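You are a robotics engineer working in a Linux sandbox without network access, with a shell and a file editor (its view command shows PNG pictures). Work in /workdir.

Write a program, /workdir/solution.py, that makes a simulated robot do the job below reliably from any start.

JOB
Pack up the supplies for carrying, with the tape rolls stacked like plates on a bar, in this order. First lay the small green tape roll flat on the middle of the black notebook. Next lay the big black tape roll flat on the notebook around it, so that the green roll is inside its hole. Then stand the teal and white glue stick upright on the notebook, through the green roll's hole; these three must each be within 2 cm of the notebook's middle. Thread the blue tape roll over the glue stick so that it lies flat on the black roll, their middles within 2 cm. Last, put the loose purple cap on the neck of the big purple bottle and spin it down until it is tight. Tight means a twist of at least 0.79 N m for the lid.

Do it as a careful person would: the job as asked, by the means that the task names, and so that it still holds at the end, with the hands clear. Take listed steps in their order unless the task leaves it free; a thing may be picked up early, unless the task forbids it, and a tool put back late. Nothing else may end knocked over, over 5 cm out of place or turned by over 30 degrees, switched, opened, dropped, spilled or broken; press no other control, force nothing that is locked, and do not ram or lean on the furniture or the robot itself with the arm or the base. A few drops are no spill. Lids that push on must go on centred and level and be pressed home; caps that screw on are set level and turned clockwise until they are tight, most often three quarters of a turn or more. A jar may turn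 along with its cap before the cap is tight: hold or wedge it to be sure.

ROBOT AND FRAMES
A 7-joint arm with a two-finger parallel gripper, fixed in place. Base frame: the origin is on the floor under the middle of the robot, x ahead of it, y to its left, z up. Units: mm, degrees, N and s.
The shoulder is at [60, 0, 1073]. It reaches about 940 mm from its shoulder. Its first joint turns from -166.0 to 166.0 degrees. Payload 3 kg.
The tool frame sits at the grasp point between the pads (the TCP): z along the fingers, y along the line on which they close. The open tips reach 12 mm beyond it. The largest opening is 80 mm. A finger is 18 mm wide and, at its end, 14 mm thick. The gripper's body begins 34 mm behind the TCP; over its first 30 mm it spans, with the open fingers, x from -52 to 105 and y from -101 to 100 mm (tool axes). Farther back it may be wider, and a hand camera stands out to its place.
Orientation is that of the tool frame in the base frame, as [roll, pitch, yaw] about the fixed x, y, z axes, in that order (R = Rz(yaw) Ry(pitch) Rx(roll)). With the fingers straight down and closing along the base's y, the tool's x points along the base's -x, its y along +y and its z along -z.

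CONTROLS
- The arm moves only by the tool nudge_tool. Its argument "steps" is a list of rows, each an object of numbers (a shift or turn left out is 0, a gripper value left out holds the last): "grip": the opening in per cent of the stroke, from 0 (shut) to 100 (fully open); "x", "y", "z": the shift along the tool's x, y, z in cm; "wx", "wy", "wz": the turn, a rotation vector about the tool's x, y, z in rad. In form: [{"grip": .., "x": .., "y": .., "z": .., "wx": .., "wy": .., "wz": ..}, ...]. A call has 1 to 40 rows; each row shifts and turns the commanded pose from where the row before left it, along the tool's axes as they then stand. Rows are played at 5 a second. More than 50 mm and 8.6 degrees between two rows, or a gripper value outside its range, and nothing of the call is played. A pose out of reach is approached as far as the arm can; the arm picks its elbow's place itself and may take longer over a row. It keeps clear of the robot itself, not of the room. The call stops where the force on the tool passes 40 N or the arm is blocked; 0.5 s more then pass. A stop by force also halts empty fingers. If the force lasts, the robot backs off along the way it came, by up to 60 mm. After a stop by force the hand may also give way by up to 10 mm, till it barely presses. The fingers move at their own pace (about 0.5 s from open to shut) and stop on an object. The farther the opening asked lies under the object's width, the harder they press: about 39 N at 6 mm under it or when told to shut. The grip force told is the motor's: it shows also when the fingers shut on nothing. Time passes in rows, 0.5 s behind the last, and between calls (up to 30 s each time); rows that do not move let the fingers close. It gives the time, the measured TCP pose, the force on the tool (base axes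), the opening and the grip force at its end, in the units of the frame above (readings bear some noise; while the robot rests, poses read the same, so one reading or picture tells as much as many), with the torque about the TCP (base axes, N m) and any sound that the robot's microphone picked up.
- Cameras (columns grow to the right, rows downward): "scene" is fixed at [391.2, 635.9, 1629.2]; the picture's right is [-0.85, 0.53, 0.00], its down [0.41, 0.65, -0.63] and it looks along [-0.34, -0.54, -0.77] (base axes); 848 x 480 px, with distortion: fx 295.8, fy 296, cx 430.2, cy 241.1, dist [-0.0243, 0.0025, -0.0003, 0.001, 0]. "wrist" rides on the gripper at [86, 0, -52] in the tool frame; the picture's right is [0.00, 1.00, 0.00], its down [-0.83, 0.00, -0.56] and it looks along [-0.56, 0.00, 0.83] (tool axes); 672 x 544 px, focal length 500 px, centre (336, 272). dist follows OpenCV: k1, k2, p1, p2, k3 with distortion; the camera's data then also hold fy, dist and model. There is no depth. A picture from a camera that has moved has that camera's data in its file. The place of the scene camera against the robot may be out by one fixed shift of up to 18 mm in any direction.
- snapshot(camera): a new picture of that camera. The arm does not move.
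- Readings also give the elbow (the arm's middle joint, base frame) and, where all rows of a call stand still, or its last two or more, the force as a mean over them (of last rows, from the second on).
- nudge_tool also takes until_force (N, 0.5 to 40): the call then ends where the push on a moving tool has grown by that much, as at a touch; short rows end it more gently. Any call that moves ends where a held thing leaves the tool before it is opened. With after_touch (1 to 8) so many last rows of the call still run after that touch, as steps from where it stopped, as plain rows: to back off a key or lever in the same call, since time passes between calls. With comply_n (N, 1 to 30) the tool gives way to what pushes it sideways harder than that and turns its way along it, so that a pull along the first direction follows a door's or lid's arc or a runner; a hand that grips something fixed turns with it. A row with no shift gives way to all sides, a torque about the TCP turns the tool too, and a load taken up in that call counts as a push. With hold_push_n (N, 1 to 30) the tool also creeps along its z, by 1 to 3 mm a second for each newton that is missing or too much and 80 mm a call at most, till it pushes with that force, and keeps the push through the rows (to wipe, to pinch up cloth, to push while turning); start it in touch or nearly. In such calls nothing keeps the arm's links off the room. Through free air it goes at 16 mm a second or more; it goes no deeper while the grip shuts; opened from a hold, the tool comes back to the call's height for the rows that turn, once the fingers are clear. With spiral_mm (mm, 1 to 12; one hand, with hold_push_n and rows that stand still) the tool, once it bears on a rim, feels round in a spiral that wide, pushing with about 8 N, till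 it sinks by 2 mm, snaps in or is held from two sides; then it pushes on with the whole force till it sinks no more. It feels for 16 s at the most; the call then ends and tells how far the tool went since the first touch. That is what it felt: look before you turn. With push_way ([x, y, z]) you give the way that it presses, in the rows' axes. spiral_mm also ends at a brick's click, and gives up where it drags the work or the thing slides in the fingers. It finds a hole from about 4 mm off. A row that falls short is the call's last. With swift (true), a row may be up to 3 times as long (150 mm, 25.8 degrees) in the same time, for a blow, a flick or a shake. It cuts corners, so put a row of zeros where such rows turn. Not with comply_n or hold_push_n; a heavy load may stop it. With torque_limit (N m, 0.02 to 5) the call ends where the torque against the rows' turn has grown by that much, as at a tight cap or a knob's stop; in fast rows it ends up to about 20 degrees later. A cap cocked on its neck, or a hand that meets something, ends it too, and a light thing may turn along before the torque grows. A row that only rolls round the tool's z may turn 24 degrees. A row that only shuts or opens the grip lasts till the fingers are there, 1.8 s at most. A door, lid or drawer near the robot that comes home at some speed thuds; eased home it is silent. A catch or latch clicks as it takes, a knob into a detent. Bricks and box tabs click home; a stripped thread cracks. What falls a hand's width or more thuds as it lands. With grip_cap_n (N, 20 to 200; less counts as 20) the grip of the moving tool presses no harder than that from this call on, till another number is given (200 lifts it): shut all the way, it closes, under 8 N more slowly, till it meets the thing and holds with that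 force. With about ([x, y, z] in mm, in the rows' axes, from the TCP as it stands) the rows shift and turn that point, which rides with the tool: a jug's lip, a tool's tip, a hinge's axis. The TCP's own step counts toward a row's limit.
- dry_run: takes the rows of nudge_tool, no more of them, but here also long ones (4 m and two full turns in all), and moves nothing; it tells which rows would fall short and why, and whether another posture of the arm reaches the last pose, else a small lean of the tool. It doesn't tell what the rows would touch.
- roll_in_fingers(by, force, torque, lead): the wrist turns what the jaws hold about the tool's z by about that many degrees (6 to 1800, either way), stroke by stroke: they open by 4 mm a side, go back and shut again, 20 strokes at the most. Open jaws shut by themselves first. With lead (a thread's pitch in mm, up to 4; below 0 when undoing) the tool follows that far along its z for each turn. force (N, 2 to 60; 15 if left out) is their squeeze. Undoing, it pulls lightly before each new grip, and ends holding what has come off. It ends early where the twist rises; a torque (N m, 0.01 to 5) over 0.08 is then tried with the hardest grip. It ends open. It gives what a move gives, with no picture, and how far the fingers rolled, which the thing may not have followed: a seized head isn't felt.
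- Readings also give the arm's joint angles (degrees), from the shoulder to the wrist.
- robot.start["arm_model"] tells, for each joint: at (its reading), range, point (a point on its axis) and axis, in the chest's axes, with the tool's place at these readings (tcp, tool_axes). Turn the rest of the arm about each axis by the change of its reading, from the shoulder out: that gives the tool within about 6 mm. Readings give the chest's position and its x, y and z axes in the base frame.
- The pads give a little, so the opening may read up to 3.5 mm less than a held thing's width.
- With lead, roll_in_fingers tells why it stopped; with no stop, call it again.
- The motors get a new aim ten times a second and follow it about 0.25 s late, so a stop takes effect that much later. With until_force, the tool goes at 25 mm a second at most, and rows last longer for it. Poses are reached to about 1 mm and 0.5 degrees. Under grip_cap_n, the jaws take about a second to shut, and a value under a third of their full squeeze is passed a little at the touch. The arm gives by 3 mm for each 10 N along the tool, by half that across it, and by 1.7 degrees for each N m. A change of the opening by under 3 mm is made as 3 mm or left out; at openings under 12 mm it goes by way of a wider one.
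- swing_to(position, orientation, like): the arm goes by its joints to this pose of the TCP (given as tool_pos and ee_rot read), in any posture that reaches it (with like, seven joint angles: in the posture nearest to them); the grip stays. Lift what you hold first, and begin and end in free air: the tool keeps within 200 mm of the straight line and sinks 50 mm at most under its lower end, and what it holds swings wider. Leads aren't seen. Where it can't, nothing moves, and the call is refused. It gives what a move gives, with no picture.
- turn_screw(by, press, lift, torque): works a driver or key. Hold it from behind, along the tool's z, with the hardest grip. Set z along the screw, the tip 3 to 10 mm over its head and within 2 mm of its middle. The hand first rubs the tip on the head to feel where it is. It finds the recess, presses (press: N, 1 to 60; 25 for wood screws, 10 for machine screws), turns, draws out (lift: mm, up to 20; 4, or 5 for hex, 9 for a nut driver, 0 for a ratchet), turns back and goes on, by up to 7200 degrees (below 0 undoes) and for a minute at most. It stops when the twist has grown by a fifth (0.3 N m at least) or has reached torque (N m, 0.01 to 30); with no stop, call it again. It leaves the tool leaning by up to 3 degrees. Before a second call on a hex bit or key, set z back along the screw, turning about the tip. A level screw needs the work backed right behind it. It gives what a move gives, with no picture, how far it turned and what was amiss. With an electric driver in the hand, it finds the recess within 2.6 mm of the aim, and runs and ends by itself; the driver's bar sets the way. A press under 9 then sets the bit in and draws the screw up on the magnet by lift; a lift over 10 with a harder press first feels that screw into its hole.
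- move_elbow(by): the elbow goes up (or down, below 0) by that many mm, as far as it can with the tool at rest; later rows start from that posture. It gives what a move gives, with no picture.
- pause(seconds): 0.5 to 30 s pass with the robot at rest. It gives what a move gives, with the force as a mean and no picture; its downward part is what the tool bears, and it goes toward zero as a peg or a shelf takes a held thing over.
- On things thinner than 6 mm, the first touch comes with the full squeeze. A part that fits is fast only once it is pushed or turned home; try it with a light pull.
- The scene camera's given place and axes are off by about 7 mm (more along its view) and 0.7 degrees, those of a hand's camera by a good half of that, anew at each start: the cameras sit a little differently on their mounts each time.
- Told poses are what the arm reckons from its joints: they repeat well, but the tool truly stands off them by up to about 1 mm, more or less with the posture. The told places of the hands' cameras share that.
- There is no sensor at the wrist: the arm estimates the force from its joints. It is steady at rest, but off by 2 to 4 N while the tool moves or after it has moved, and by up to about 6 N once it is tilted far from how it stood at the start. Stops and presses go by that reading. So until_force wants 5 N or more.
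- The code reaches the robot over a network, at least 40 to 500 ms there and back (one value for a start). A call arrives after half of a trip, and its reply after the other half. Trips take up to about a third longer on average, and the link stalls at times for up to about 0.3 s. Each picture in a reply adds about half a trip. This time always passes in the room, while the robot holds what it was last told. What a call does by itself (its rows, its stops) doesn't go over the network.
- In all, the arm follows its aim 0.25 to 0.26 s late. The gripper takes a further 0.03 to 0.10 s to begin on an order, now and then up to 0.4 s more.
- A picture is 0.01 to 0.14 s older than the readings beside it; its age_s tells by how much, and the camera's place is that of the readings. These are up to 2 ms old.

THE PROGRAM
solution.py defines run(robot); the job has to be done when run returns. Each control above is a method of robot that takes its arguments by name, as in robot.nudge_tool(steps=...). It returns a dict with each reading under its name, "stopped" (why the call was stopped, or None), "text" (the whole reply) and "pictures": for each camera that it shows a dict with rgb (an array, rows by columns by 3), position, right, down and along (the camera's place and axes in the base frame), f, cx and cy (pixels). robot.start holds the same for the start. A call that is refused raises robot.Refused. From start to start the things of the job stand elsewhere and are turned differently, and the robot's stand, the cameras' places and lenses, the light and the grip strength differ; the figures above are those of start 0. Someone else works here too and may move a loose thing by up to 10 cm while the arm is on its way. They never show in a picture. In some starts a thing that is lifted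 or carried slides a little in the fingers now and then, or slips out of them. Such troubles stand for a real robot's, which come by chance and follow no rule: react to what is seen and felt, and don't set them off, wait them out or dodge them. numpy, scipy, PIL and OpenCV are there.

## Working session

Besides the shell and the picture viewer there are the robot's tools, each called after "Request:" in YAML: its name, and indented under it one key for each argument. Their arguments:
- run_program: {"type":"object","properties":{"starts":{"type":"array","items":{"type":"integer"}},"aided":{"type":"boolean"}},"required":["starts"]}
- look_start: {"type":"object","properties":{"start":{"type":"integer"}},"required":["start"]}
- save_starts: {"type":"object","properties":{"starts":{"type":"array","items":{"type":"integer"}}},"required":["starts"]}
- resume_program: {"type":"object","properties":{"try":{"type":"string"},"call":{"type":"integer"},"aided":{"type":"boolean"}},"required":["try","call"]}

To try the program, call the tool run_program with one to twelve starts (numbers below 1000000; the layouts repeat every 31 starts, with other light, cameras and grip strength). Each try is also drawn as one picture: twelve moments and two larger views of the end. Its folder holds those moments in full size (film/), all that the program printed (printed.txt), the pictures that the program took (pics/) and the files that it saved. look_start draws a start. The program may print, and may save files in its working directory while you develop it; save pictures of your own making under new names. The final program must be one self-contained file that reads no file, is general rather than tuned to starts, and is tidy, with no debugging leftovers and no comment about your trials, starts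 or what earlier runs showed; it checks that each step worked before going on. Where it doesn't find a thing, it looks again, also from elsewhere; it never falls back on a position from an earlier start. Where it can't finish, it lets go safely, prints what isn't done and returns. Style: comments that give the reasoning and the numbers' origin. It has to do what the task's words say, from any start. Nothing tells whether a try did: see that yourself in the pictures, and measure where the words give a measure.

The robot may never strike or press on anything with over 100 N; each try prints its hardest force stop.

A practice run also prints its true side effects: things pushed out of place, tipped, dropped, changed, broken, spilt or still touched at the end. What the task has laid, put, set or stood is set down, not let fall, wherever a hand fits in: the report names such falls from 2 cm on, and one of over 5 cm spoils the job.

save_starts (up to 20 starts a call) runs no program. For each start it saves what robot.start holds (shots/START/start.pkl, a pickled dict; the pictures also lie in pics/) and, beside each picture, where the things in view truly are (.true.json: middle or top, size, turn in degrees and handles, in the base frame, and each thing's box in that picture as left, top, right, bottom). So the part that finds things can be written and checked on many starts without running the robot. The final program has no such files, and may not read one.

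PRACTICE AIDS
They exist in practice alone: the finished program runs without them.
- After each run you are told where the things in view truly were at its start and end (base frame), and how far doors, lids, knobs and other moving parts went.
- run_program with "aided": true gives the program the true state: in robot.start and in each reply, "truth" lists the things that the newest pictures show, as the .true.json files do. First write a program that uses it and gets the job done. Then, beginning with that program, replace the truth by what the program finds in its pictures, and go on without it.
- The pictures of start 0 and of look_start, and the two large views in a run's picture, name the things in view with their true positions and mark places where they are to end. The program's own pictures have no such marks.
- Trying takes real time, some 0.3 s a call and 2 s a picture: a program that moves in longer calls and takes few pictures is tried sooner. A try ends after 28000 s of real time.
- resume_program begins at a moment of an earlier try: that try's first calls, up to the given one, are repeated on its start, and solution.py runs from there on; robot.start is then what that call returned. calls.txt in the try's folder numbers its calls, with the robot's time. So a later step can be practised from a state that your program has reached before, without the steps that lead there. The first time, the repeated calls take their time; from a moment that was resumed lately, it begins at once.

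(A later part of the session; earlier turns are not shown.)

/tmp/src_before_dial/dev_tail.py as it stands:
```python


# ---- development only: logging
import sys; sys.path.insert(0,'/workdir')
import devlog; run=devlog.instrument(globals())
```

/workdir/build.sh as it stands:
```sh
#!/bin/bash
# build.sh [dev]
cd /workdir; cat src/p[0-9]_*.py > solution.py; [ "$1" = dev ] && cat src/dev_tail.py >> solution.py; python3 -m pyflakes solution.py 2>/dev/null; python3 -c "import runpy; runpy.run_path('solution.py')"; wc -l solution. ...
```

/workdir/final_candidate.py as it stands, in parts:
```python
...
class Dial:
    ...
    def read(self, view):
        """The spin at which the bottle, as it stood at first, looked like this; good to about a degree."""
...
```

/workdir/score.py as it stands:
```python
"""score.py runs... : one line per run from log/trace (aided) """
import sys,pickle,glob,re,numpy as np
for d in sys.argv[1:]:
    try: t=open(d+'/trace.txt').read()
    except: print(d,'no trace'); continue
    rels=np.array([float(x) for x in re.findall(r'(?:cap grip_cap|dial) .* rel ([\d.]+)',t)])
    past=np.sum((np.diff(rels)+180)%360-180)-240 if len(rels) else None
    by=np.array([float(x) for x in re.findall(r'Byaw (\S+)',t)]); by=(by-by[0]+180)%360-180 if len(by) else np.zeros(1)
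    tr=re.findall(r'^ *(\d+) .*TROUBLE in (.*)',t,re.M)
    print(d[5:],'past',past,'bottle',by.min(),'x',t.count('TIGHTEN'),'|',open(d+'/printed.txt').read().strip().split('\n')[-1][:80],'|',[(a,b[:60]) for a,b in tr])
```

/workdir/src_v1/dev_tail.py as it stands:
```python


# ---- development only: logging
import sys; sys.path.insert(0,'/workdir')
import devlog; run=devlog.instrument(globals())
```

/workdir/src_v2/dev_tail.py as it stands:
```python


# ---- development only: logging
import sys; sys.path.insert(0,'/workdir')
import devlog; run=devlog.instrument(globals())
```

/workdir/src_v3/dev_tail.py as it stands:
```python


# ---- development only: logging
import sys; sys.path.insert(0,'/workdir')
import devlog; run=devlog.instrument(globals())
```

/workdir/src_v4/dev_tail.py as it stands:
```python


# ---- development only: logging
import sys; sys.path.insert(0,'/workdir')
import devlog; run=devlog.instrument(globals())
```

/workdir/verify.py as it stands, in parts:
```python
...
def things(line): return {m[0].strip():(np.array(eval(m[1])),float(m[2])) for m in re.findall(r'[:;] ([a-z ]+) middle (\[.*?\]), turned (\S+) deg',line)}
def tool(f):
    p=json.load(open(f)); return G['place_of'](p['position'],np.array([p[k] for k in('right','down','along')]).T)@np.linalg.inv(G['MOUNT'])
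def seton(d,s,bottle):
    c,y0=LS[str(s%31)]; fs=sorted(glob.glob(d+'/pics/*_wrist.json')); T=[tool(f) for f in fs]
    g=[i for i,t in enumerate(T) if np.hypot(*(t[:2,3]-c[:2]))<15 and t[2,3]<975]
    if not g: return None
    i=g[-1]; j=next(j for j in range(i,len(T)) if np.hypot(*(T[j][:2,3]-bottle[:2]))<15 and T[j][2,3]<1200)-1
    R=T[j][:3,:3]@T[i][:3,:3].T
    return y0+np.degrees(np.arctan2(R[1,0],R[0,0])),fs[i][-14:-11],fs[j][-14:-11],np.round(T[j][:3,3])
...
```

Request:
run_program:
  starts: [322,323,324,325,326,327,328,329,330,331,332,333]

```text
start 322: the program ran to its end; ended at 568 s after 319 calls; force stops 0; side effects: none; picture: runs/063_start322/film.png
truly, at the start (base frame, mm): insulating tape middle [368.0, 371.0, 919.0], turned 35.0 degrees; notebook middle [529.0, 451.0, 916.0], turned -136.0 degrees; duct tape middle [795.0, 296.0, 934.0], turned -35.0 degrees; glue stick middle [753.0, 176.0, 958.0], turned -144.0 degrees; masking tape middle [852.0, 83.0, 922.0], turned 86.0 degrees; laundry detergent middle [339.0, 555.0, 1051.0], turned 35.0 degrees
truly, at the end (base frame, mm): insulating tape middle [530.0, 450.0, 932.0], turned 22.0 degrees; notebook middle [529.0, 451.0, 916.0], turned -136.0 degrees; duct tape middle [530.0, 448.0, 947.0], turned 22.0 degrees; glue stick middle [529.0, 451.0, 971.0], turned -121.0 degrees; masking tape middle [520.0, 450.0, 983.0], turned 150.0 degrees; laundry detergent middle [337.0, 553.0, 1051.0], turned 35.0 degrees; lid middle [337.0, 553.0, 1177.0], turned -171.0 degrees
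truly, parts that move: kettle lid turns from 0 (shut) to 82 (open) degrees: -0 at the start, -0 to -0 on the way, -0 at the end; kettle switch turns from 0 (shut) to 14 (open) degrees: 0 at the start, 0 to 0 on the way, 0 at the end
Done.

start 323: the program ran to its end; ended at 672 s after 357 calls; force stops 0; side effects: none; picture: runs/063_start323/film.png
truly, at the start (base frame, mm): insulating tape middle [228.0, 512.0, 919.0], turned 19.0 degrees; notebook middle [465.0, 397.0, 916.0], turned 76.0 degrees; duct tape middle [735.0, 254.0, 934.0], turned -137.0 degrees; glue stick middle [571.0, 223.0, 958.0], turned 41.0 degrees; masking tape middle [792.0, 25.0, 922.0], turned -20.0 degrees; laundry detergent middle [320.0, 687.0, 1051.0], turned 126.0 degrees
truly, at the end (base frame, mm): insulating tape middle [466.0, 401.0, 932.0], turned 5.0 degrees; notebook middle [465.0, 397.0, 916.0], turned 76.0 degrees; duct tape middle [468.0, 401.0, 947.0], turned -107.0 degrees; glue stick middle [467.0, 400.0, 971.0], turned 66.0 degrees; masking tape middle [476.0, 394.0, 983.0], turned 16.0 degrees; laundry detergent middle [320.0, 686.0, 1051.0], turned 126.0 degrees; lid middle [320.0, 686.0, 1177.0], turned 158.0 degrees
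truly, parts that move: tool drawer slides from 0 (shut) to 420 (open) mm: 0 at the start, 0 to 0 on the way, 0 at the end; kettle switch turns from 0 (shut) to 14 (open) degrees: 0 at the start, 0 to 0 on the way, 0 at the end; kettle lid turns from 0 (shut) to 82 (open) degrees: -0 at the start, -0 to -0 on the way, -0 at the end
Done.

start 324: the program ran to its end; ended at 596 s after 396 calls; force stops 4, the hardest at 40 N; side effects: none; picture: runs/063_start324/film.png
truly, at the start (base frame, mm): insulating tape middle [344.0, 305.0, 919.0], turned 78.0 degrees; notebook middle [474.0, 403.0, 916.0], turned 45.0 degrees; duct tape middle [676.0, 276.0, 934.0], turned -54.0 degrees; glue stick middle [607.0, 160.0, 958.0], turned 14.0 degrees; masking tape middle [653.0, 24.0, 922.0], turned -65.0 degrees; laundry detergent middle [325.0, 580.0, 1051.0], turned 45.0 degrees
truly, at the end (base frame, mm): insulating tape middle [476.0, 405.0, 932.0], turned 90.0 degrees; notebook middle [474.0, 403.0, 916.0], turned 45.0 degrees; duct tape middle [474.0, 406.0, 947.0], turned -31.0 degrees; glue stick middle [476.0, 405.0, 971.0], turned 38.0 degrees; masking tape middle [467.0, 405.0, 983.0], turned -5.0 degrees; laundry detergent middle [328.0, 581.0, 1051.0], turned 45.0 degrees; lid middle [328.0, 581.0, 1177.0], turned 130.0 degrees
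truly, parts that move: tool drawer slides from 0 (shut) to 420 (open) mm: 0 at the start, 0 to 0 on the way, 0 at the end; tape drawer slides from 0 (shut) to 420 (open) mm: 0 at the start, 0 to 0 on the way, 0 at the end
Done.

start 325: the program ran to its end; ended at 696 s after 422 calls; force stops 2, the hardest at 40 N; side effects: none; picture: runs/063_start325/film.png
truly, at the start (base frame, mm): insulating tape middle [278.0, 399.0, 919.0], turned 127.0 degrees; notebook middle [509.0, 368.0, 916.0], turned 45.0 degrees; duct tape middle [713.0, 283.0, 934.0], turned -138.0 degrees; glue stick middle [414.0, 312.0, 958.0], turned 136.0 degrees; masking tape middle [785.0, 44.0, 922.0], turned -66.0 degrees; laundry detergent middle [326.0, 602.0, 1051.0], turned -48.0 degrees
truly, at the end (base frame, mm): insulating tape middle [509.0, 369.0, 932.0], turned 127.0 degrees; notebook middle [509.0, 368.0, 916.0], turned 45.0 degrees; duct tape middle [511.0, 370.0, 947.0], turned -162.0 degrees; glue stick middle [508.0, 371.0, 971.0], turned 175.0 degrees; masking tape middle [513.0, 367.0, 983.0], turned -44.0 degrees; laundry detergent middle [327.0, 600.0, 1051.0], turned -48.0 degrees; lid middle [327.0, 600.0, 1177.0], turned 143.0 degrees
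truly, parts that move: tool drawer slides from 0 (shut) to 420 (open) mm: 0 at the start, 0 to 0 on the way, 0 at the end; kettle switch turns from 0 (shut) to 14 (open) degrees: 0 at the start, 0 to 0 on the way, 0 at the end; kettle lid turns from 0 (shut) to 82 (open) degrees: -0 at the start, -0 to -0 on the way, -0 at the end; tape drawer slides from 0 (shut) to 420 (open) mm: 0 at the start, 0 to 0 on the way, 0 at the end
Trouble: the glue stick slid in the fingers
Done.

start 326: the program ran to its end; ended at 646 s after 357 calls; force stops 0; side effects: none; picture: runs/063_start326/film.png
truly, at the start (base frame, mm): insulating tape middle [261.0, 480.0, 919.0], turned 164.0 degrees; notebook middle [544.0, 403.0, 916.0], turned 45.0 degrees; duct tape middle [717.0, 303.0, 934.0], turned 116.0 degrees; glue stick middle [401.0, 343.0, 958.0], turned 26.0 degrees; masking tape middle [697.0, 79.0, 922.0], turned -117.0 degrees; laundry detergent middle [359.0, 629.0, 1051.0], turned -46.0 degrees
truly, at the end (base frame, mm): insulating tape middle [546.0, 408.0, 932.0], turned 157.0 degrees; notebook middle [544.0, 403.0, 916.0], turned 45.0 degrees; duct tape middle [548.0, 409.0, 947.0], turned 124.0 degrees; glue stick middle [546.0, 409.0, 971.0], turned 27.0 degrees; masking tape middle [551.0, 402.0, 983.0], turned -91.0 degrees; laundry detergent middle [361.0, 629.0, 1051.0], turned -46.0 degrees; lid middle [361.0, 629.0, 1177.0], turned 144.0 degrees
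truly, parts that move: tool drawer slides from 0 (shut) to 420 (open) mm: 0 at the start, 0 to 0 on the way, 0 at the end; kettle switch turns from 0 (shut) to 14 (open) degrees: 0 at the start, 0 to 0 on the way, 0 at the end; tape drawer slides from 0 (shut) to 420 (open) mm: 0 at the start, 0 to 0 on the way, 0 at the end
Done.

start 327: the program ran to its end; ended at 758 s after 426 calls; force stops 1, the hardest at 40 N; side effects: none; picture: runs/063_start327/film.png
truly, at the start (base frame, mm): insulating tape middle [495.0, 139.0, 919.0], turned -174.0 degrees; notebook middle [618.0, -132.0, 916.0], turned 178.0 degrees; duct tape middle [650.0, -320.0, 934.0], turned 0.0 degrees; glue stick middle [465.0, -195.0, 958.0], turned 87.0 degrees; masking tape middle [501.0, -573.0, 922.0], turned 126.0 degrees; laundry detergent middle [652.0, 207.0, 1051.0], turned -107.0 degrees
truly, at the end (base frame, mm): insulating tape middle [617.0, -134.0, 932.0], turned 150.0 degrees; notebook middle [618.0, -132.0, 916.0], turned 178.0 degrees; duct tape middle [616.0, -137.0, 947.0], turned 15.0 degrees; glue stick middle [618.0, -135.0, 971.0], turned 100.0 degrees; masking tape middle [617.0, -144.0, 983.0], turned 165.0 degrees; laundry detergent middle [651.0, 206.0, 1051.0], turned -107.0 degrees; lid middle [651.0, 206.0, 1177.0], turned 133.0 degrees
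truly, parts that move: tool drawer slides from 0 (shut) to 420 (open) mm: 0 at the start, 0 to 0 on the way, 0 at the end; kettle switch turns from 0 (shut) to 14 (open) degrees: 0 at the start, 0 to 0 on the way, 0 at the end; kettle lid turns from 0 (shut) to 82 (open) degrees: -0 at the start, -0 to -0 on the way, -0 at the end
Done.

start 328: the program ran to its end; ended at 681 s after 421 calls; force stops 2, the hardest at 40 N; side effects: none; picture: runs/063_start328/film.png
truly, at the start (base frame, mm): insulating tape middle [267.0, 457.0, 919.0], turned -30.0 degrees; notebook middle [544.0, 403.0, 916.0], turned 45.0 degrees; duct tape middle [733.0, 297.0, 934.0], turned 77.0 degrees; glue stick middle [626.0, 122.0, 958.0], turned -34.0 degrees; masking tape middle [792.0, -25.0, 922.0], turned -65.0 degrees; laundry detergent middle [345.0, 629.0, 1051.0], turned 146.0 degrees
truly, at the end (base frame, mm): insulating tape middle [553.0, 402.0, 932.0], turned -42.0 degrees; notebook middle [544.0, 403.0, 916.0], turned 45.0 degrees; duct tape middle [553.0, 401.0, 947.0], turned 90.0 degrees; glue stick middle [554.0, 402.0, 971.0], turned 2.0 degrees; masking tape middle [545.0, 409.0, 983.0], turned -26.0 degrees; laundry detergent middle [347.0, 629.0, 1051.0], turned 146.0 degrees; lid middle [347.0, 629.0, 1177.0], turned 154.0 degrees
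truly, parts that move: tool drawer slides from 0 (shut) to 420 (open) mm: 0 at the start, 0 to 0 on the way, 0 at the end; kettle switch turns from 0 (shut) to 14 (open) degrees: 0 at the start, 0 to 0 on the way, 0 at the end; kettle lid turns from 0 (shut) to 82 (open) degrees: -0 at the start, -0 to -0 on the way, -0 at the end
Done.

start 329: the program ran to its end; ended at 1156 s after 696 calls; force stops 3, the hardest at 40 N; side effects: none; picture: runs/063_start329/film.png
truly, at the start (base frame, mm): insulating tape middle [274.0, 514.0, 919.0], turned -124.0 degrees; notebook middle [571.0, 346.0, 916.0], turned 29.0 degrees; duct tape middle [855.0, 363.0, 934.0], turned -149.0 degrees; glue stick middle [430.0, 290.0, 958.0], turned -68.0 degrees; masking tape middle [750.0, 63.0, 922.0], turned -36.0 degrees; laundry detergent middle [238.0, 745.0, 1051.0], turned -34.0 degrees
truly, at the end (base frame, mm): insulating tape middle [574.0, 344.0, 932.0], turned -171.0 degrees; notebook middle [571.0, 346.0, 916.0], turned 29.0 degrees; duct tape middle [574.0, 345.0, 947.0], turned -125.0 degrees; glue stick middle [575.0, 345.0, 971.0], turned -69.0 degrees; masking tape middle [581.0, 339.0, 983.0], turned -11.0 degrees; laundry detergent middle [237.0, 742.0, 1051.0], turned -36.0 degrees
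truly, parts that move: tool drawer slides from 0 (shut) to 420 (open) mm: 0 at the start, 0 to 0 on the way, 0 at the end; kettle lid turns from 0 (shut) to 82 (open) degrees: -0 at the start, -0 to -0 on the way, -0 at the end; spare socket switch turns from -10 (shut) to 10 (open) degrees: -10 at the start, -10 to -10 on the way, -10 at the end; kettle switch turns from 0 (shut) to 14 (open) degrees: 0 at the start, 0 to 0 on the way, 0 at the end
Trouble: the cap is not tight yet
Trouble: the cap is not tight yet
Done.

start 330: the program ran to its end; ended at 696 s after 380 calls; force stops 1, the hardest at 40 N; side effects: none; picture: runs/063_start330/film.png
truly, at the start (base frame, mm): insulating tape middle [316.0, 457.0, 919.0], turned 177.0 degrees; notebook middle [586.0, 348.0, 916.0], turned 147.0 degrees; duct tape middle [660.0, 169.0, 934.0], turned -52.0 degrees; glue stick middle [511.0, 213.0, 958.0], turned -61.0 degrees; masking tape middle [837.0, -58.0, 922.0], turned 90.0 degrees; laundry detergent middle [456.0, 542.0, 1051.0], turned 117.0 degrees
truly, at the end (base frame, mm): insulating tape middle [582.0, 350.0, 932.0], turned 153.0 degrees; notebook middle [586.0, 348.0, 916.0], turned 147.0 degrees; duct tape middle [581.0, 350.0, 947.0], turned -27.0 degrees; glue stick middle [582.0, 351.0, 971.0], turned -43.0 degrees; masking tape middle [572.0, 349.0, 983.0], turned 159.0 degrees; laundry detergent middle [458.0, 543.0, 1051.0], turned 117.0 degrees; lid middle [458.0, 543.0, 1177.0], turned 131.0 degrees
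truly, parts that move: tool drawer slides from 0 (shut) to 420 (open) mm: 0 at the start, 0 to 0 on the way, 0 at the end
Trouble: the glue stick slid in the fingers
Done.

start 331: the program ran to its end; ended at 507 s after 347 calls; force stops 0; side effects: none; picture: runs/063_start331/film.png
truly, at the start (base frame, mm): insulating tape middle [286.0, 393.0, 919.0], turned -83.0 degrees; notebook middle [497.0, 285.0, 916.0], turned -134.0 degrees; duct tape middle [791.0, 271.0, 934.0], turned -165.0 degrees; glue stick middle [700.0, 45.0, 958.0], turned -177.0 degrees; masking tape middle [859.0, 21.0, 922.0], turned -27.0 degrees; laundry detergent middle [395.0, 484.0, 1051.0], turned -41.0 degrees
truly, at the end (base frame, mm): insulating tape middle [492.0, 286.0, 932.0], turned -108.0 degrees; notebook middle [497.0, 285.0, 916.0], turned -134.0 degrees; duct tape middle [491.0, 287.0, 947.0], turned -128.0 degrees; glue stick middle [491.0, 288.0, 971.0], turned -133.0 degrees; masking tape middle [479.0, 293.0, 983.0], turned -3.0 degrees; laundry detergent middle [397.0, 482.0, 1051.0], turned -42.0 degrees; lid middle [397.0, 482.0, 1177.0], turned 108.0 degrees
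truly, parts that move: tool drawer slides from 0 (shut) to 420 (open) mm: 0 at the start, 0 to 0 on the way, 0 at the end; kettle switch turns from 0 (shut) to 14 (open) degrees: 0 at the start, 0 to 0 on the way, 0 at the end; kettle lid turns from 0 (shut) to 82 (open) degrees: -0 at the start, -0 to -0 on the way, -0 at the end; tape drawer slides from 0 (shut) to 420 (open) mm: 0 at the start, 0 to 0 on the way, 0 at the end
Trouble: the glue stick slid in the fingers
Done.

start 332: the program ran to its end; ended at 542 s after 327 calls; force stops 0; side effects: none; picture: runs/063_start332/film.png
truly, at the start (base frame, mm): insulating tape middle [460.0, 306.0, 919.0], turned 37.0 degrees; notebook middle [509.0, 438.0, 916.0], turned 45.0 degrees; duct tape middle [746.0, 359.0, 934.0], turned 158.0 degrees; glue stick middle [713.0, 212.0, 958.0], turned -131.0 degrees; masking tape middle [827.0, 98.0, 922.0], turned -37.0 degrees; laundry detergent middle [284.0, 493.0, 1051.0], turned -137.0 degrees
truly, at the end (base frame, mm): insulating tape middle [516.0, 438.0, 932.0], turned 60.0 degrees; notebook middle [509.0, 438.0, 916.0], turned 45.0 degrees; duct tape middle [516.0, 438.0, 947.0], turned -119.0 degrees; glue stick middle [516.0, 440.0, 971.0], turned -107.0 degrees; masking tape middle [510.0, 433.0, 983.0], turned 45.0 degrees; laundry detergent middle [284.0, 493.0, 1051.0], turned -138.0 degrees; lid middle [284.0, 493.0, 1177.0], turned 129.0 degrees
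truly, parts that move: kettle switch turns from 0 (shut) to 14 (open) degrees: 0 at the start, 0 to 0 on the way, 0 at the end; kettle lid turns from 0 (shut) to 82 (open) degrees: -0 at the start, -0 to -0 on the way, -0 at the end; tool drawer slides from 0 (shut) to 420 (open) mm: 0 at the start, 0 to 0 on the way, 0 at the end; tape drawer slides from 0 (shut) to 420 (open) mm: 0 at the start, 0 to 0 on the way, 0 at the end
Done.

start 333: the program ran to its end; ended at 604 s after 382 calls; force stops 1, the hardest at 40 N; side effects: none; picture: runs/063_start333/film.png
truly, at the start (base frame, mm): insulating tape middle [274.0, 436.0, 919.0], turned 150.0 degrees; notebook middle [543.0, 321.0, 916.0], turned 40.0 degrees; duct tape middle [721.0, 104.0, 934.0], turned 66.0 degrees; glue stick middle [586.0, 131.0, 958.0], turned -171.0 degrees; masking tape middle [818.0, -50.0, 922.0], turned -44.0 degrees; laundry detergent middle [311.0, 636.0, 1051.0], turned 137.0 degrees
truly, at the end (base frame, mm): insulating tape middle [544.0, 321.0, 932.0], turned 114.0 degrees; notebook middle [543.0, 321.0, 916.0], turned 40.0 degrees; duct tape middle [544.0, 319.0, 947.0], turned 93.0 degrees; glue stick middle [544.0, 322.0, 971.0], turned -147.0 degrees; masking tape middle [536.0, 327.0, 983.0], turned -8.0 degrees; laundry detergent middle [313.0, 636.0, 1051.0], turned 137.0 degrees; lid middle [313.0, 636.0, 1177.0], turned 167.0 degrees
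truly, parts that move: tool drawer slides from 0 (shut) to 420 (open) mm: 0 at the start, 0 to 0 on the way, 0 at the end; kettle switch turns from 0 (shut) to 14 (open) degrees: 0 at the start, 0 to 0 on the way, 0 at the end; kettle lid turns from 0 (shut) to 82 (open) degrees: -0 at the start, -0 to -0 on the way, -0 at the end; tape drawer slides from 0 (shut) to 420 (open) mm: 0 at the start, 0 to 0 on the way, 0 at the end
Done.
```

```bash
cd /workdir; cmp solution.py runs/063_start322/solution.py && echo same; cat > truth063.txt <<'E'
322
s: laundry detergent middle [339.0, 555.0, 1051.0], turned 35.0 degrees
e: insulating tape middle [530.0, 450.0, 932.0], turned 22.0 degrees; notebook middle [529.0, 451.0, 916.0], turned -136.0 degrees; duct tape middle [530.0, 448.0, 947.0], turned 22.0 degrees; glue stick middle [529.0, 451.0, 971.0], turned -121.0 degrees; masking tape middle [520.0, 450.0, 983.0], turned 150.0 degrees; laundry detergent middle [337.0, 553.0, 1051.0], turned 35.0 degrees; lid middle [337.0, 553.0, 1177.0], turned -171.0 degrees

323
s: laundry detergent middle [320.0, 687.0, 1051.0], turned 126.0 degrees
e: insulating tape middle [466.0, 401.0, 932.0], turned 5.0 degrees; notebook middle [465.0, 397.0, 916.0], turned 76.0 degrees; duct tape middle [468.0, 401.0, 947.0], turned -107.0 degrees; glue stick middle [467.0, 400.0, 971.0], turned 66.0 degrees; masking tape middle [476.0, 394.0, 983.0], turned 16.0 degrees; laundry detergent middle [320.0, 686.0, 1051.0], turned 126.0 degrees; lid middle [320.0, 686.0, 1177.0], turned 158.0 degrees

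324
s: laundry detergent middle [325.0, 580.0, 1051.0], turned 45.0 degrees
e: insulating tape middle [476.0, 405.0, 932.0], turned 90.0 degrees; notebook middle [474.0, 403.0, 916.0], turned 45.0 degrees; duct tape middle [474.0, 406.0, 947.0], turned -31.0 degrees; glue stick middle [476.0, 405.0, 971.0], turned 38.0 degrees; masking tape middle [467.0, 405.0, 983.0], turned -5.0 degrees; laundry detergent middle [328.0, 581.0, 1051.0], turned 45.0 degrees; lid middle [328.0, 581.0, 1177.0], turned 130.0 degrees

325
s: laundry detergent middle [326.0, 602.0, 1051.0], turned -48.0 degrees
e: insulating tape middle [509.0, 369.0, 932.0], turned 127.0 degrees; notebook middle [509.0, 368.0, 916.0], turned 45.0 degrees; duct tape middle [511.0, 370.0, 947.0], turned -162.0 degrees; glue stick middle [508.0, 371.0, 971.0], turned 175.0 degrees; masking tape middle [513.0, 367.0, 983.0], turned -44.0 degrees; laundry detergent middle [327.0, 600.0, 1051.0], turned -48.0 degrees; lid middle [327.0, 600.0, 1177.0], turned 143.0 degrees

326
s: laundry detergent middle [359.0, 629.0, 1051.0], turned -46.0 degrees
e: insulating tape middle [546.0, 408.0, 932.0], turned 157.0 degrees; notebook middle [544.0, 403.0, 916.0], turned 45.0 degrees; duct tape middle [548.0, 409.0, 947.0], turned 124.0 degrees; glue stick middle [546.0, 409.0, 971.0], turned 27.0 degrees; masking tape middle [551.0, 402.0, 983.0], turned -91.0 degrees; laundry detergent middle [361.0, 629.0, 1051.0], turned -46.0 degrees; lid middle [361.0, 629.0, 1177.0], turned 144.0 degrees

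327
s: laundry detergent middle [652.0, 207.0, 1051.0], turned -107.0 degrees
e: insulating tape middle [617.0, -134.0, 932.0], turned 150.0 degrees; notebook middle [618.0, -132.0, 916.0], turned 178.0 degrees; duct tape middle [616.0, -137.0, 947.0], turned 15.0 degrees; glue stick middle [618.0, -135.0, 971.0], turned 100.0 degrees; masking tape middle [617.0, -144.0, 983.0], turned 165.0 degrees; laundry detergent middle [651.0, 206.0, 1051.0], turned -107.0 degrees; lid middle [651.0, 206.0, 1177.0], turned 133.0 degrees

328
s: laundry detergent middle [345.0, 629.0, 1051.0], turned 146.0 degrees
e: insulating tape middle [553.0, 402.0, 932.0], turned -42.0 degrees; notebook middle [544.0, 403.0, 916.0], turned 45.0 degrees; duct tape middle [553.0, 401.0, 947.0], turned 90.0 degrees; glue stick middle [554.0, 402.0, 971.0], turned 2.0 degrees; masking tape middle [545.0, 409.0, 983.0], turned -26.0 degrees; laundry detergent middle [347.0, 629.0, 1051.0], turned 146.0 degrees; lid middle [347.0, 629.0, 1177.0], turned 154.0 degrees

329
s: laundry detergent middle [238.0, 745.0, 1051.0], turned -34.0 degrees
e: insulating tape middle [574.0, 344.0, 932.0], turned -171.0 degrees; notebook middle [571.0, 346.0, 916.0], turned 29.0 degrees; duct tape middle [574.0, 345.0, 947.0], turned -125.0 degrees; glue stick middle [575.0, 345.0, 971.0], turned -69.0 degrees; masking tape middle [581.0, 339.0, 983.0], turned -11.0 degrees; laundry detergent middle [237.0, 742.0, 1051.0], turned -36.0 degrees

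330
s: laundry detergent middle [456.0, 542.0, 1051.0], turned 117.0 degrees
e: insulating tape middle [582.0, 350.0, 932.0], turned 153.0 degrees; notebook middle [586.0, 348.0, 916.0], turned 147.0 degrees; duct tape middle [581.0, 350.0, 947.0], turned -27.0 degrees; glue stick middle [582.0, 351.0, 971.0], turned -43.0 degrees; masking tape middle [572.0, 349.0, 983.0], turned 159.0 degrees; laundry detergent middle [458.0, 543.0, 1051.0], turned 117.0 degrees; lid middle [458.0, 543.0, 1177.0], turned 131.0 degrees

331
s: laundry detergent middle [395.0, 484.0, 1051.0], turned -41.0 degrees
e: insulating tape middle [492.0, 286.0, 932.0], turned -108.0 degrees; notebook middle [497.0, 285.0, 916.0], turned -134.0 degrees; duct tape middle [491.0, 287.0, 947.0], turned -128.0 degrees; glue stick middle [491.0, 288.0, 971.0], turned -133.0 degrees; masking tape middle [479.0, 293.0, 983.0], turned -3.0 degrees; laundry detergent middle [397.0, 482.0, 1051.0], turned -42.0 degrees; lid middle [397.0, 482.0, 1177.0], turned 108.0 degrees

332
s: laundry detergent middle [284.0, 493.0, 1051.0], turned -137.0 degrees
e: insulating tape middle [516.0, 438.0, 932.0], turned 60.0 degrees; notebook middle [509.0, 438.0, 916.0], turned 45.0 degrees; duct tape middle [516.0, 438.0, 947.0], turned -119.0 degrees; glue stick middle [516.0, 440.0, 971.0], turned -107.0 degrees; masking tape middle [510.0, 433.0, 983.0], turned 45.0 degrees; laundry detergent middle [284.0, 493.0, 1051.0], turned -138.0 degrees; lid middle [284.0, 493.0, 1177.0], turned 129.0 degrees

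333
s: laundry detergent middle [311.0, 636.0, 1051.0], turned 137.0 degrees
e: insulating tape middle [544.0, 321.0, 932.0], turned 114.0 degrees; notebook middle [543.0, 321.0, 916.0], turned 40.0 degrees; duct tape middle [544.0, 319.0, 947.0], turned 93.0 degrees; glue stick middle [544.0, 322.0, 971.0], turned -147.0 degrees; masking tape middle [536.0, 327.0, 983.0], turned -8.0 degrees; laundry detergent middle [313.0, 636.0, 1051.0], turned 137.0 degrees; lid middle [313.0, 636.0, 1177.0], turned 167.0 degrees
E
python3 verify.py truth063.txt
```

```text
same
322 green 1/z932 black 3/z947 glue 0/z971 blue 10/z983 bottle 3mm 0deg | set-on rel 326 ('149', '154') past 0
323 green 4/z932 black 5/z947 glue 4/z971 blue 11/z983 bottle 1mm 0deg | set-on rel 81 ('157', '162') past 7
324 green 3/z932 black 3/z947 glue 3/z971 blue 7/z983 bottle 3mm 0deg | set-on rel 12 ('146', '150') past 23
325 green 1/z932 black 3/z947 glue 3/z971 blue 4/z983 bottle 2mm 0deg | set-on rel 267 ('165', '170') past 22
326 green 5/z932 black 7/z947 glue 6/z971 blue 8/z983 bottle 2mm 0deg | set-on rel 269 ('149', '153') past 21
327 green 2/z932 black 5/z947 glue 3/z971 blue 7/z983 bottle 1mm 0deg | set-on rel 229 ('148', '152') past 11
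328 green 9/z932 black 9/z947 glue 10/z971 blue 11/z983 bottle 2mm 0deg | set-on rel 89 ('148', '152') past 23
329 green 4/z932 black 3/z947 glue 4/z971 blue 9/z983 bottle 3mm -2deg | set-on rel 269 ('145', '158') past None
330 green 4/z932 black 5/z947 glue 5/z971 blue 9/z983 bottle 2mm 0deg | set-on rel 84 ('169', '174') past 22
331 green 5/z932 black 6/z947 glue 7/z971 blue 13/z983 bottle 3mm -1deg | set-on rel 310 ('164', '169') past 20
332 green 7/z932 black 7/z947 glue 7/z971 blue 8/z983 bottle 0mm -1deg | set-on rel 190 ('151', '155') past 23
333 green 1/z932 black 2/z947 glue 1/z971 blue 11/z983 bottle 2mm 0deg | set-on rel 80 ('145', '149') past 10
```

View /workdir/runs/063_start329/film.png

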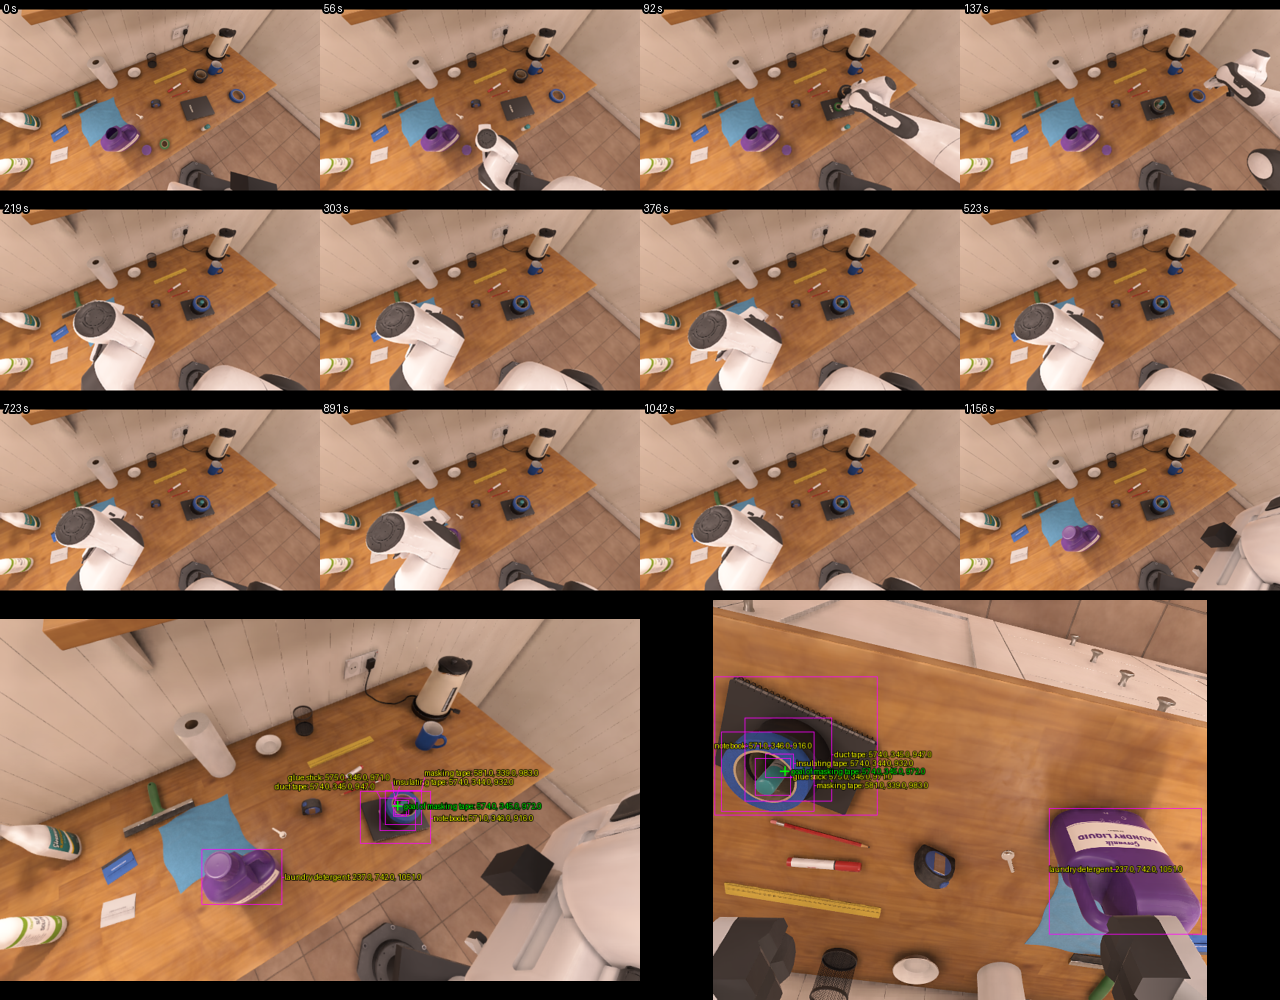

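```bash
cd /workdir; cat > setcall.py <<'E'
import glob,sys,re,numpy as np,verify
for blk in open(sys.argv[1]).read().strip().split('\n\n'):
    L=blk.split('\n'); s=int(L[0]); d=glob.glob('runs/%s_start%d'%(sys.argv[2],s))[0]
    B=verify.things(L[2])['laundry detergent'][0]; so=verify.seton(d,s,B)
    fs=sorted(glob.glob(d+'/pics/*_wrist.json'))[1:]; C=[l.split() for l in open(d+'/calls.txt').read().strip().split('\n')]
    sn=[int(c[0]) for c in C if 'snapshot' in c]; k=[f[-14:-11] for f in fs].index(so[2]); n=sn[k]
    T=verify.tool(fs[k]); t=[float(c[1]) for c in C]
    lat=np.median([t[i-1]-t[i-2] for i in sn])
    print(s,'picture call',n,'ee',np.round(verify.G['Rotation'].from_matrix(T[:3,:3]).as_euler('xyz',degrees=True),1),T[:3,3].round(),'snap %.1f'%lat,'next',np.round(np.diff(t[n-1:n+8]),1))
E
python3 setcall.py truth063.txt 063
cat > solution.py <<'E'
def run(robot):
    print(robot.start['tool_pos'], robot.start['ee_rot'], robot.start['width'])
E
```

```text
322 picture call 126 ee [-179.9    4.1 -167.7] [ 338.  553. 1235.] snap 0.4 next [1.9 4.1 1.2 1.9 1.  1.9 2.3 1. ]
323 picture call 133 ee [-179.7   11.8 -107.6] [ 319.  682. 1233.] snap 0.4 next [1.8 2.5 6.3 1.3 1.9 1.5 1.9 2. ]
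324 picture call 126 ee [ 1.797e+02 -1.000e-01 -1.080e+02] [ 326.  580. 1235.] snap 0.1 next [1.  3.8 1.  1.7 1.6 1.7 1.9 0.8]
325 picture call 144 ee [-179.8    0.  -131.8] [ 323.  604. 1235.] snap 0.2 next [ 1.   2.2 11.2  1.1  1.6  3.7  1.6  1.9]
326 picture call 126 ee [-179.9    3.9 -132.3] [ 362.  632. 1236.] snap 0.4 next [1.2 2.5 5.  1.3 1.9 1.5 3.2 2.3]
327 picture call 126 ee [ 179.7    0.2 -167.9] [ 649.  206. 1238.] snap 0.2 next [1.4 4.  1.1 1.8 2.3 1.8 1.9 1. ]
328 picture call 127 ee [ 179.7    3.9 -132.2] [ 346.  630. 1235.] snap 0.2 next [1.  3.9 1.1 1.7 4.5 1.7 2.1 0.8]
329 picture call 134 ee [179.6  19.9 -83.9] [ 235.  746. 1230.] snap 0.2 next [1.  1.8 8.  1.  1.7 1.7 1.7 1.7]
330 picture call 145 ee [-1.799e+02  1.000e-01 -1.077e+02] [ 456.  542. 1235.] snap 0.4 next [1.3 4.1 1.4 1.9 2.8 1.9 2.3 1.1]
331 picture call 143 ee [ 179.9   -0.2 -107.6] [ 393.  483. 1236.] snap 0.1 next [0.9 2.  5.2 0.9 1.6 2.8 1.6 1.7]
332 picture call 129 ee [ 179.7   -0.5 -107.9] [ 283.  495. 1234.] snap 0.2 next [1.1 2.3 5.7 1.1 1.8 1.9 1.7 2. ]
333 picture call 126 ee [-180.     0.2 -108.3] [ 313.  636. 1237.] snap 0.2 next [1.2 3.9 1.1 1.7 2.7 1.6 2.1 0.8]
```

Request:
resume_program:
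  try: "063_start322"
  call: 127

```text
start 322: the program ran to its end; ended at 215 s after 0 calls; force stops 0; side effects: laundry detergent/cap is still touched; picture: runs/064_start322/film.png
truly, at the start (base frame, mm): insulating tape middle [368.0, 371.0, 919.0], turned 35.0 degrees; notebook middle [529.0, 451.0, 916.0], turned -136.0 degrees; duct tape middle [795.0, 296.0, 934.0], turned -35.0 degrees; glue stick middle [753.0, 176.0, 958.0], turned -144.0 degrees; masking tape middle [852.0, 83.0, 922.0], turned 86.0 degrees; laundry detergent middle [339.0, 555.0, 1051.0], turned 35.0 degrees
truly, at the end (base frame, mm): insulating tape middle [530.0, 450.0, 932.0], turned 22.0 degrees; notebook middle [529.0, 451.0, 916.0], turned -136.0 degrees; duct tape middle [529.0, 448.0, 947.0], turned 22.0 degrees; glue stick middle [530.0, 451.0, 971.0], turned -120.0 degrees; masking tape middle [519.0, 451.0, 983.0], turned 152.0 degrees; laundry detergent middle [339.0, 555.0, 1051.0], turned 35.0 degrees; lid middle [338.0, 554.0, 1233.0], turned 92.0 degrees; tape measure middle [516.0, 644.0, 943.0], turned 115.0 degrees; door key middle [404.0, 732.0, 911.0], turned 75.0 degrees
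truly, parts that move: kettle switch turns from 0 (shut) to 14 (open) degrees: 0 at the start, 0 to 0 on the way, 0 at the end; kettle lid turns from 0 (shut) to 82 (open) degrees: -0 at the start, -0 to -0 on the way, -0 at the end
[338.4, 554.2, 1234.2] [-179.8, 4.2, -144.0] 57.0
```

Request:
resume_program:
  try: "063_start323"
  call: 134

```text
start 323: the program ran to its end; ended at 233 s after 0 calls; force stops 0; side effects: laundry detergent/cap is still touched; picture: runs/065_start323/film.png
truly, at the start (base frame, mm): insulating tape middle [228.0, 512.0, 919.0], turned 19.0 degrees; notebook middle [465.0, 397.0, 916.0], turned 76.0 degrees; duct tape middle [735.0, 254.0, 934.0], turned -137.0 degrees; glue stick middle [571.0, 223.0, 958.0], turned 41.0 degrees; masking tape middle [792.0, 25.0, 922.0], turned -20.0 degrees; laundry detergent middle [320.0, 687.0, 1051.0], turned 126.0 degrees
truly, at the end (base frame, mm): insulating tape middle [466.0, 401.0, 932.0], turned 5.0 degrees; notebook middle [465.0, 397.0, 916.0], turned 76.0 degrees; duct tape middle [468.0, 400.0, 947.0], turned -107.0 degrees; glue stick middle [467.0, 400.0, 971.0], turned 66.0 degrees; masking tape middle [477.0, 394.0, 983.0], turned 16.0 degrees; laundry detergent middle [320.0, 687.0, 1051.0], turned 126.0 degrees; lid middle [321.0, 685.0, 1230.0], turned 57.0 degrees; tape measure middle [481.0, 679.0, 943.0], turned 115.0 degrees
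truly, parts that move: kettle switch turns from 0 (shut) to 14 (open) degrees: 0 at the start, 0 to 0 on the way, 0 at the end; kettle lid turns from 0 (shut) to 82 (open) degrees: -0 at the start, -0 to -0 on the way, -0 at the end
[318.2, 682.3, 1229.4] [-179.6, 11.9, -96.0] 56.3
```

Request:
resume_program:
  try: "063_start327"
  call: 127

```text
start 327: the program ran to its end; ended at 201 s after 0 calls; force stops 0; side effects: laundry detergent/cap is still touched; picture: runs/066_start327/film.png
truly, at the start (base frame, mm): insulating tape middle [495.0, 139.0, 919.0], turned -174.0 degrees; notebook middle [618.0, -132.0, 916.0], turned 178.0 degrees; duct tape middle [650.0, -320.0, 934.0], turned 0.0 degrees; glue stick middle [465.0, -195.0, 958.0], turned 87.0 degrees; masking tape middle [501.0, -573.0, 922.0], turned 126.0 degrees; laundry detergent middle [652.0, 207.0, 1051.0], turned -107.0 degrees
truly, at the end (base frame, mm): notebook middle [618.0, -132.0, 916.0], turned 178.0 degrees; duct tape middle [615.0, -138.0, 947.0], turned 15.0 degrees; glue stick middle [618.0, -135.0, 971.0], turned 100.0 degrees; masking tape middle [616.0, -144.0, 983.0], turned 165.0 degrees; laundry detergent middle [652.0, 207.0, 1051.0], turned -107.0 degrees; lid middle [651.0, 207.0, 1234.0], turned 36.0 degrees; tape measure middle [770.0, 90.0, 943.0], turned 70.0 degrees; door key middle [753.0, 232.0, 911.0], turned 30.0 degrees
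truly, parts that move: tool drawer slides from 0 (shut) to 420 (open) mm: 0 at the start, 0 to 0 on the way, 0 at the end; kettle switch turns from 0 (shut) to 14 (open) degrees: 0 at the start, 0 to 0 on the way, 0 at the end; kettle lid turns from 0 (shut) to 82 (open) degrees: -0 at the start, -0 to -0 on the way, -0 at the end; tape drawer slides from 0 (shut) to 420 (open) mm: 0 at the start, 0 to 0 on the way, 0 at the end
[649.6, 206.5, 1239.2] [179.7, 0.1, -156.0] 57.5
```

Request:
resume_program:
  try: "063_start333"
  call: 127

```text
start 333: the program ran to its end; ended at 192 s after 0 calls; force stops 0; side effects: laundry detergent/cap is still touched; picture: runs/067_start333/film.png
truly, at the start (base frame, mm): insulating tape middle [274.0, 436.0, 919.0], turned 150.0 degrees; notebook middle [543.0, 321.0, 916.0], turned 40.0 degrees; duct tape middle [721.0, 104.0, 934.0], turned 66.0 degrees; glue stick middle [586.0, 131.0, 958.0], turned -171.0 degrees; masking tape middle [818.0, -50.0, 922.0], turned -44.0 degrees; laundry detergent middle [311.0, 636.0, 1051.0], turned 137.0 degrees
truly, at the end (base frame, mm): notebook middle [543.0, 321.0, 916.0], turned 40.0 degrees; duct tape middle [544.0, 318.0, 947.0], turned 93.0 degrees; glue stick middle [544.0, 322.0, 971.0], turned -147.0 degrees; masking tape middle [536.0, 326.0, 983.0], turned -9.0 degrees; laundry detergent middle [311.0, 636.0, 1051.0], turned 137.0 degrees; lid middle [312.0, 635.0, 1234.0], turned 69.0 degrees; door key middle [404.0, 661.0, 911.0], turned 75.0 degrees; tape measure middle [517.0, 573.0, 943.0], turned 115.0 degrees; microfibre cloth middle [311.0, 909.0, 911.0], its own corners [[328.0, 712.0, 912.0], [497.0, 909.0, 911.0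], [300.0, 1088.0, 911.0], [131.0, 890.0, 911.0]], 100% lying open
truly, parts that move: tool drawer slides from 0 (shut) to 420 (open) mm: 0 at the start, 0 to 0 on the way, 0 at the end; kettle switch turns from 0 (shut) to 14 (open) degrees: 0 at the start, 0 to 0 on the way, 0 at the end; kettle lid turns from 0 (shut) to 82 (open) degrees: -0 at the start, -0 to -0 on the way, -0 at the end; tape drawer slides from 0 (shut) to 420 (open) mm: 0 at the start, 0 to 0 on the way, 0 at the end
[312.5, 635.9, 1237.2] [179.8, 0.1, -96.4] 57.4
```

```bash
cd /workdir; cp final_candidate.py solution.py; cmp solution.py runs/063_start322/solution.py && echo restored; python3 - <<'E'
# start: bottle yaw at start, lid yaw at set-on (replay), bottle and lid yaw at the end (the try itself)
for s,b0,l0,b1,l1 in ((322,35,92,35,-171),(323,126,57,126,158),(327,-107,36,-107,133),(333,137,69,137,167)):
    print(s,((b1-l1)-(b0-l0)-240+180)%360-180)
E
python3 score.py runs/058_start81 runs/042_start50 runs/040_start50; grep -E "TIGHTEN|twist|dial|SCREW|TROUBLE" runs/058_start81/trace.txt | tail -75; tail -16 runs/063_start329/calls.txt
```

```text
restored
322 23
323 19
327 23
333 22
058_start81 past 20.0 bottle -28.0 x 12 | Done. | [('42', 'set_down the green tape roll does not go down to its place'), ('478', 'screw_down the cap is not tight yet')]
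042_start50 past 18.0 bottle -20.0 x 3 | Done. | []
040_start50 past 21.0 bottle -28.0 x 2 | Done. | [('199', 'screw_down the cap is not tight yet')]
  42   70.6 TROUBLE in set_down the green tape roll does not go down to its place
 168  241.1 SCREW_DOWN
 189  260.1   dial -14.00 spin -13.7 Fz 12.9 Tz 0.18 defl 6.5 z 1167.9 Byaw -34.0 rel 308.0
 198  270.5   dial -13.75 spin -13.8 Fz 10.1 Tz 0.0 defl 6.2 z 1167.7 Byaw -34.0 rel 336.0
 207  281.2   dial -14.25 spin -14.0 Fz 11.4 Tz 0.05 defl 6.9 z 1167.3 Byaw -34.0 rel 4.0
 216  291.8   dial -14.25 spin -14.0 Fz 10.2 Tz 0.08 defl 5.9 z 1167.1 Byaw -34.0 rel 32.0
 225  302.1   dial -14.25 spin -13.9 Fz 10.9 Tz 0.2 defl 6.3 z 1166.8 Byaw -34.0 rel 60.0
 234  312.8   dial -14.25 spin -14.1 Fz 12.2 Tz 0.05 defl 6.2 z 1166.4 Byaw -34.0 rel 87.0
 243  323.9   dial -14.25 spin -14.2 Fz 10.7 Tz 0.14 defl 5.8 z 1166.3 Byaw -34.0 rel 115.0
 253  335.2   dial -14.25 spin -14.1 Fz 11.5 Tz 0.28 defl 6.3 z 1165.6 Byaw -34.0 rel 143.0
 262  346.4   dial -9.00 spin -13.5 Fz 12.1 Tz 0.11 defl 6.0 z 1165.3 Byaw -39.0 rel 166.0
 267  351.6 TIGHTEN
 280  365.6   dial 7.25 spin 1.0 Fz 32.3 Tz 0.5 defl 21.9 z 1165.4 Byaw -42.0 rel 170.0
 289  375.6   dial 1.75 spin -3.9 Fz 28.6 Tz 0.88 defl 19.5 z 1165.3 Byaw -41.0 rel 175.0
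 296  384.0   twist 0.92 False
 296  384.0 TIGHTEN
 307  395.5   dial 2.25 spin -8.9 Fz 34.4 Tz 0.54 defl 21.7 z 1165.3 Byaw -47.0 rel 176.0
 315  403.9   dial 3.25 spin -14.2 Fz 31.0 Tz 0.54 defl 19.2 z 1165.3 Byaw -53.0 rel 175.0
 322  413.3   twist 0.87 False
 322  413.3 TIGHTEN
 332  424.2   dial 8.50 spin -3.0 Fz 32.4 Tz 0.64 defl 20.7 z 1165.1 Byaw -48.0 rel 174.0
 340  432.9   dial 6.75 spin -7.7 Fz 32.1 Tz 0.56 defl 20.0 z 1165.0 Byaw -50.0 rel 177.0
 348  443.1   twist 0.95 False
 348  443.1 TIGHTEN
 360  455.3   dial -0.50 spin -12.8 Fz 31.7 Tz 0.76 defl 20.9 z 1164.9 Byaw -48.0 rel 177.0
 368  463.4   dial -0.50 spin -18.1 Fz 32.2 Tz 0.72 defl 20.5 z 1165.2 Byaw -53.0 rel 176.0
 375  473.1   twist 0.95 False
 375  473.1 TIGHTEN
 386  484.6   dial 12.50 spin 1.0 Fz 33.2 Tz 0.62 defl 20.8 z 1165.2 Byaw -48.0 rel 176.0
 393  492.2   dial 13.50 spin -4.2 Fz 30.3 Tz 0.44 defl 18.0 z 1165.1 Byaw -54.0 rel 176.0
 401  502.4   twist 0.91 False
 401  502.4 TIGHTEN
 411  513.4   dial 5.00 spin -9.1 Fz 32.4 Tz 0.56 defl 20.4 z 1165.4 Byaw -50.0 rel 177.0
 421  543.9   dial 8.75 spin -14.1 Fz 33.2 Tz 0.39 defl 21.5 z 1165.7 Byaw -59.0 rel 171.0
 427  552.1   twist 0.73 True
 427  552.1 TIGHTEN
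 437  562.6   dial 8.00 spin -3.3 Fz 33.5 Tz 0.62 defl 20.3 z 1165.3 Byaw -47.0 rel 174.0
 445  591.6   dial 6.25 spin -8.4 Fz 35.8 Tz 0.43 defl 21.9 z 1165.8 Byaw -50.0 rel 175.0
 452  600.4   twist 0.81 True
 452  600.4 TIGHTEN
 462  610.9   dial -0.50 spin -12.7 Fz 31.2 Tz 0.69 defl 19.6 z 1165.5 Byaw -48.0 rel 174.0
 470  639.9   dial -6.75 spin -18.4 Fz 32.5 Tz 0.47 defl 20.0 z 1165.4 Byaw -47.0 rel 178.0
 477  649.3   twist 1.10 True
 478  651.1 TROUBLE in screw_down the cap is not tight yet
 480  653.4 SCREW_DOWN
 501  672.5   dial 12.75 spin -13.5 Fz 11.2 Tz 0.06 defl 7.6 z 1165.7 Byaw -62.0 rel 178.0
 507  679.1 TIGHTEN
 517  689.4   dial 14.50 spin 1.1 Fz 33.6 Tz 0.45 defl 21.8 z 1165.1 Byaw -50.0 rel 178.0
 526  719.6   dial 16.25 spin -3.9 Fz 31.2 Tz 0.28 defl 21.8 z 1165.3 Byaw -57.0 rel 179.0
 532  727.6   twist 1.02 True
 532  727.6 TIGHTEN
 542  738.3   dial 4.00 spin -8.6 Fz 32.0 Tz 0.48 defl 21.2 z 1165.3 Byaw -49.0 rel 179.0
 551  768.2   dial 2.00 spin -13.4 Fz 32.5 Tz 0.69 defl 22.4 z 1165.4 Byaw -52.0 rel 180.0
 558  776.8   twist 1.11 True
 558  776.8 TIGHTEN
 568  787.4   dial 9.50 spin -3.0 Fz 31.0 Tz 0.56 defl 20.8 z 1165.4 Byaw -49.0 rel 180.0
 578  817.9   dial 14.25 spin -7.5 Fz 32.7 Tz 0.41 defl 21.8 z 1165.2 Byaw -58.0 rel 181.0
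 584  825.7   twist 0.89 True
 584  825.7 TIGHTEN
 595  837.2   dial 0.25 spin -12.9 Fz 33.6 Tz 0.43 defl 21.3 z 1165.2 Byaw -49.0 rel 181.0
 603  866.5   dial -2.00 spin -17.7 Fz 31.9 Tz 0.87 defl 21.0 z 1165.5 Byaw -52.0 rel 181.0
 609  874.3   twist 1.00 True
680 1134.3 s nudge_tool
681 1135.2 s nudge_tool
682 1135.4 s snapshot
683 1138.2 s nudge_tool
684 1139.5 s nudge_tool
685 1140.5 s nudge_tool
686 1141.4 s nudge_tool
687 1143.0 s nudge_tool
688 1144.0 s nudge_tool
689 1145.0 s nudge_tool
690 1147.0 s nudge_tool
691 1151.4 s nudge_tool
692 1151.5 s snapshot
693 1152.6 s nudge_tool
694 1152.8 s snapshot
695 1155.9 s nudge_tool
```

```bash
cd /workdir; ./build.sh dev; echo caponly > mode.txt; python3 -c "print([19+31*k for k in range(3,11)],[13+31*k for k in range(3,7)])"
```

```text
1391 solution.py
[112, 143, 174, 205, 236, 267, 298, 329] [106, 137, 168, 199]
```

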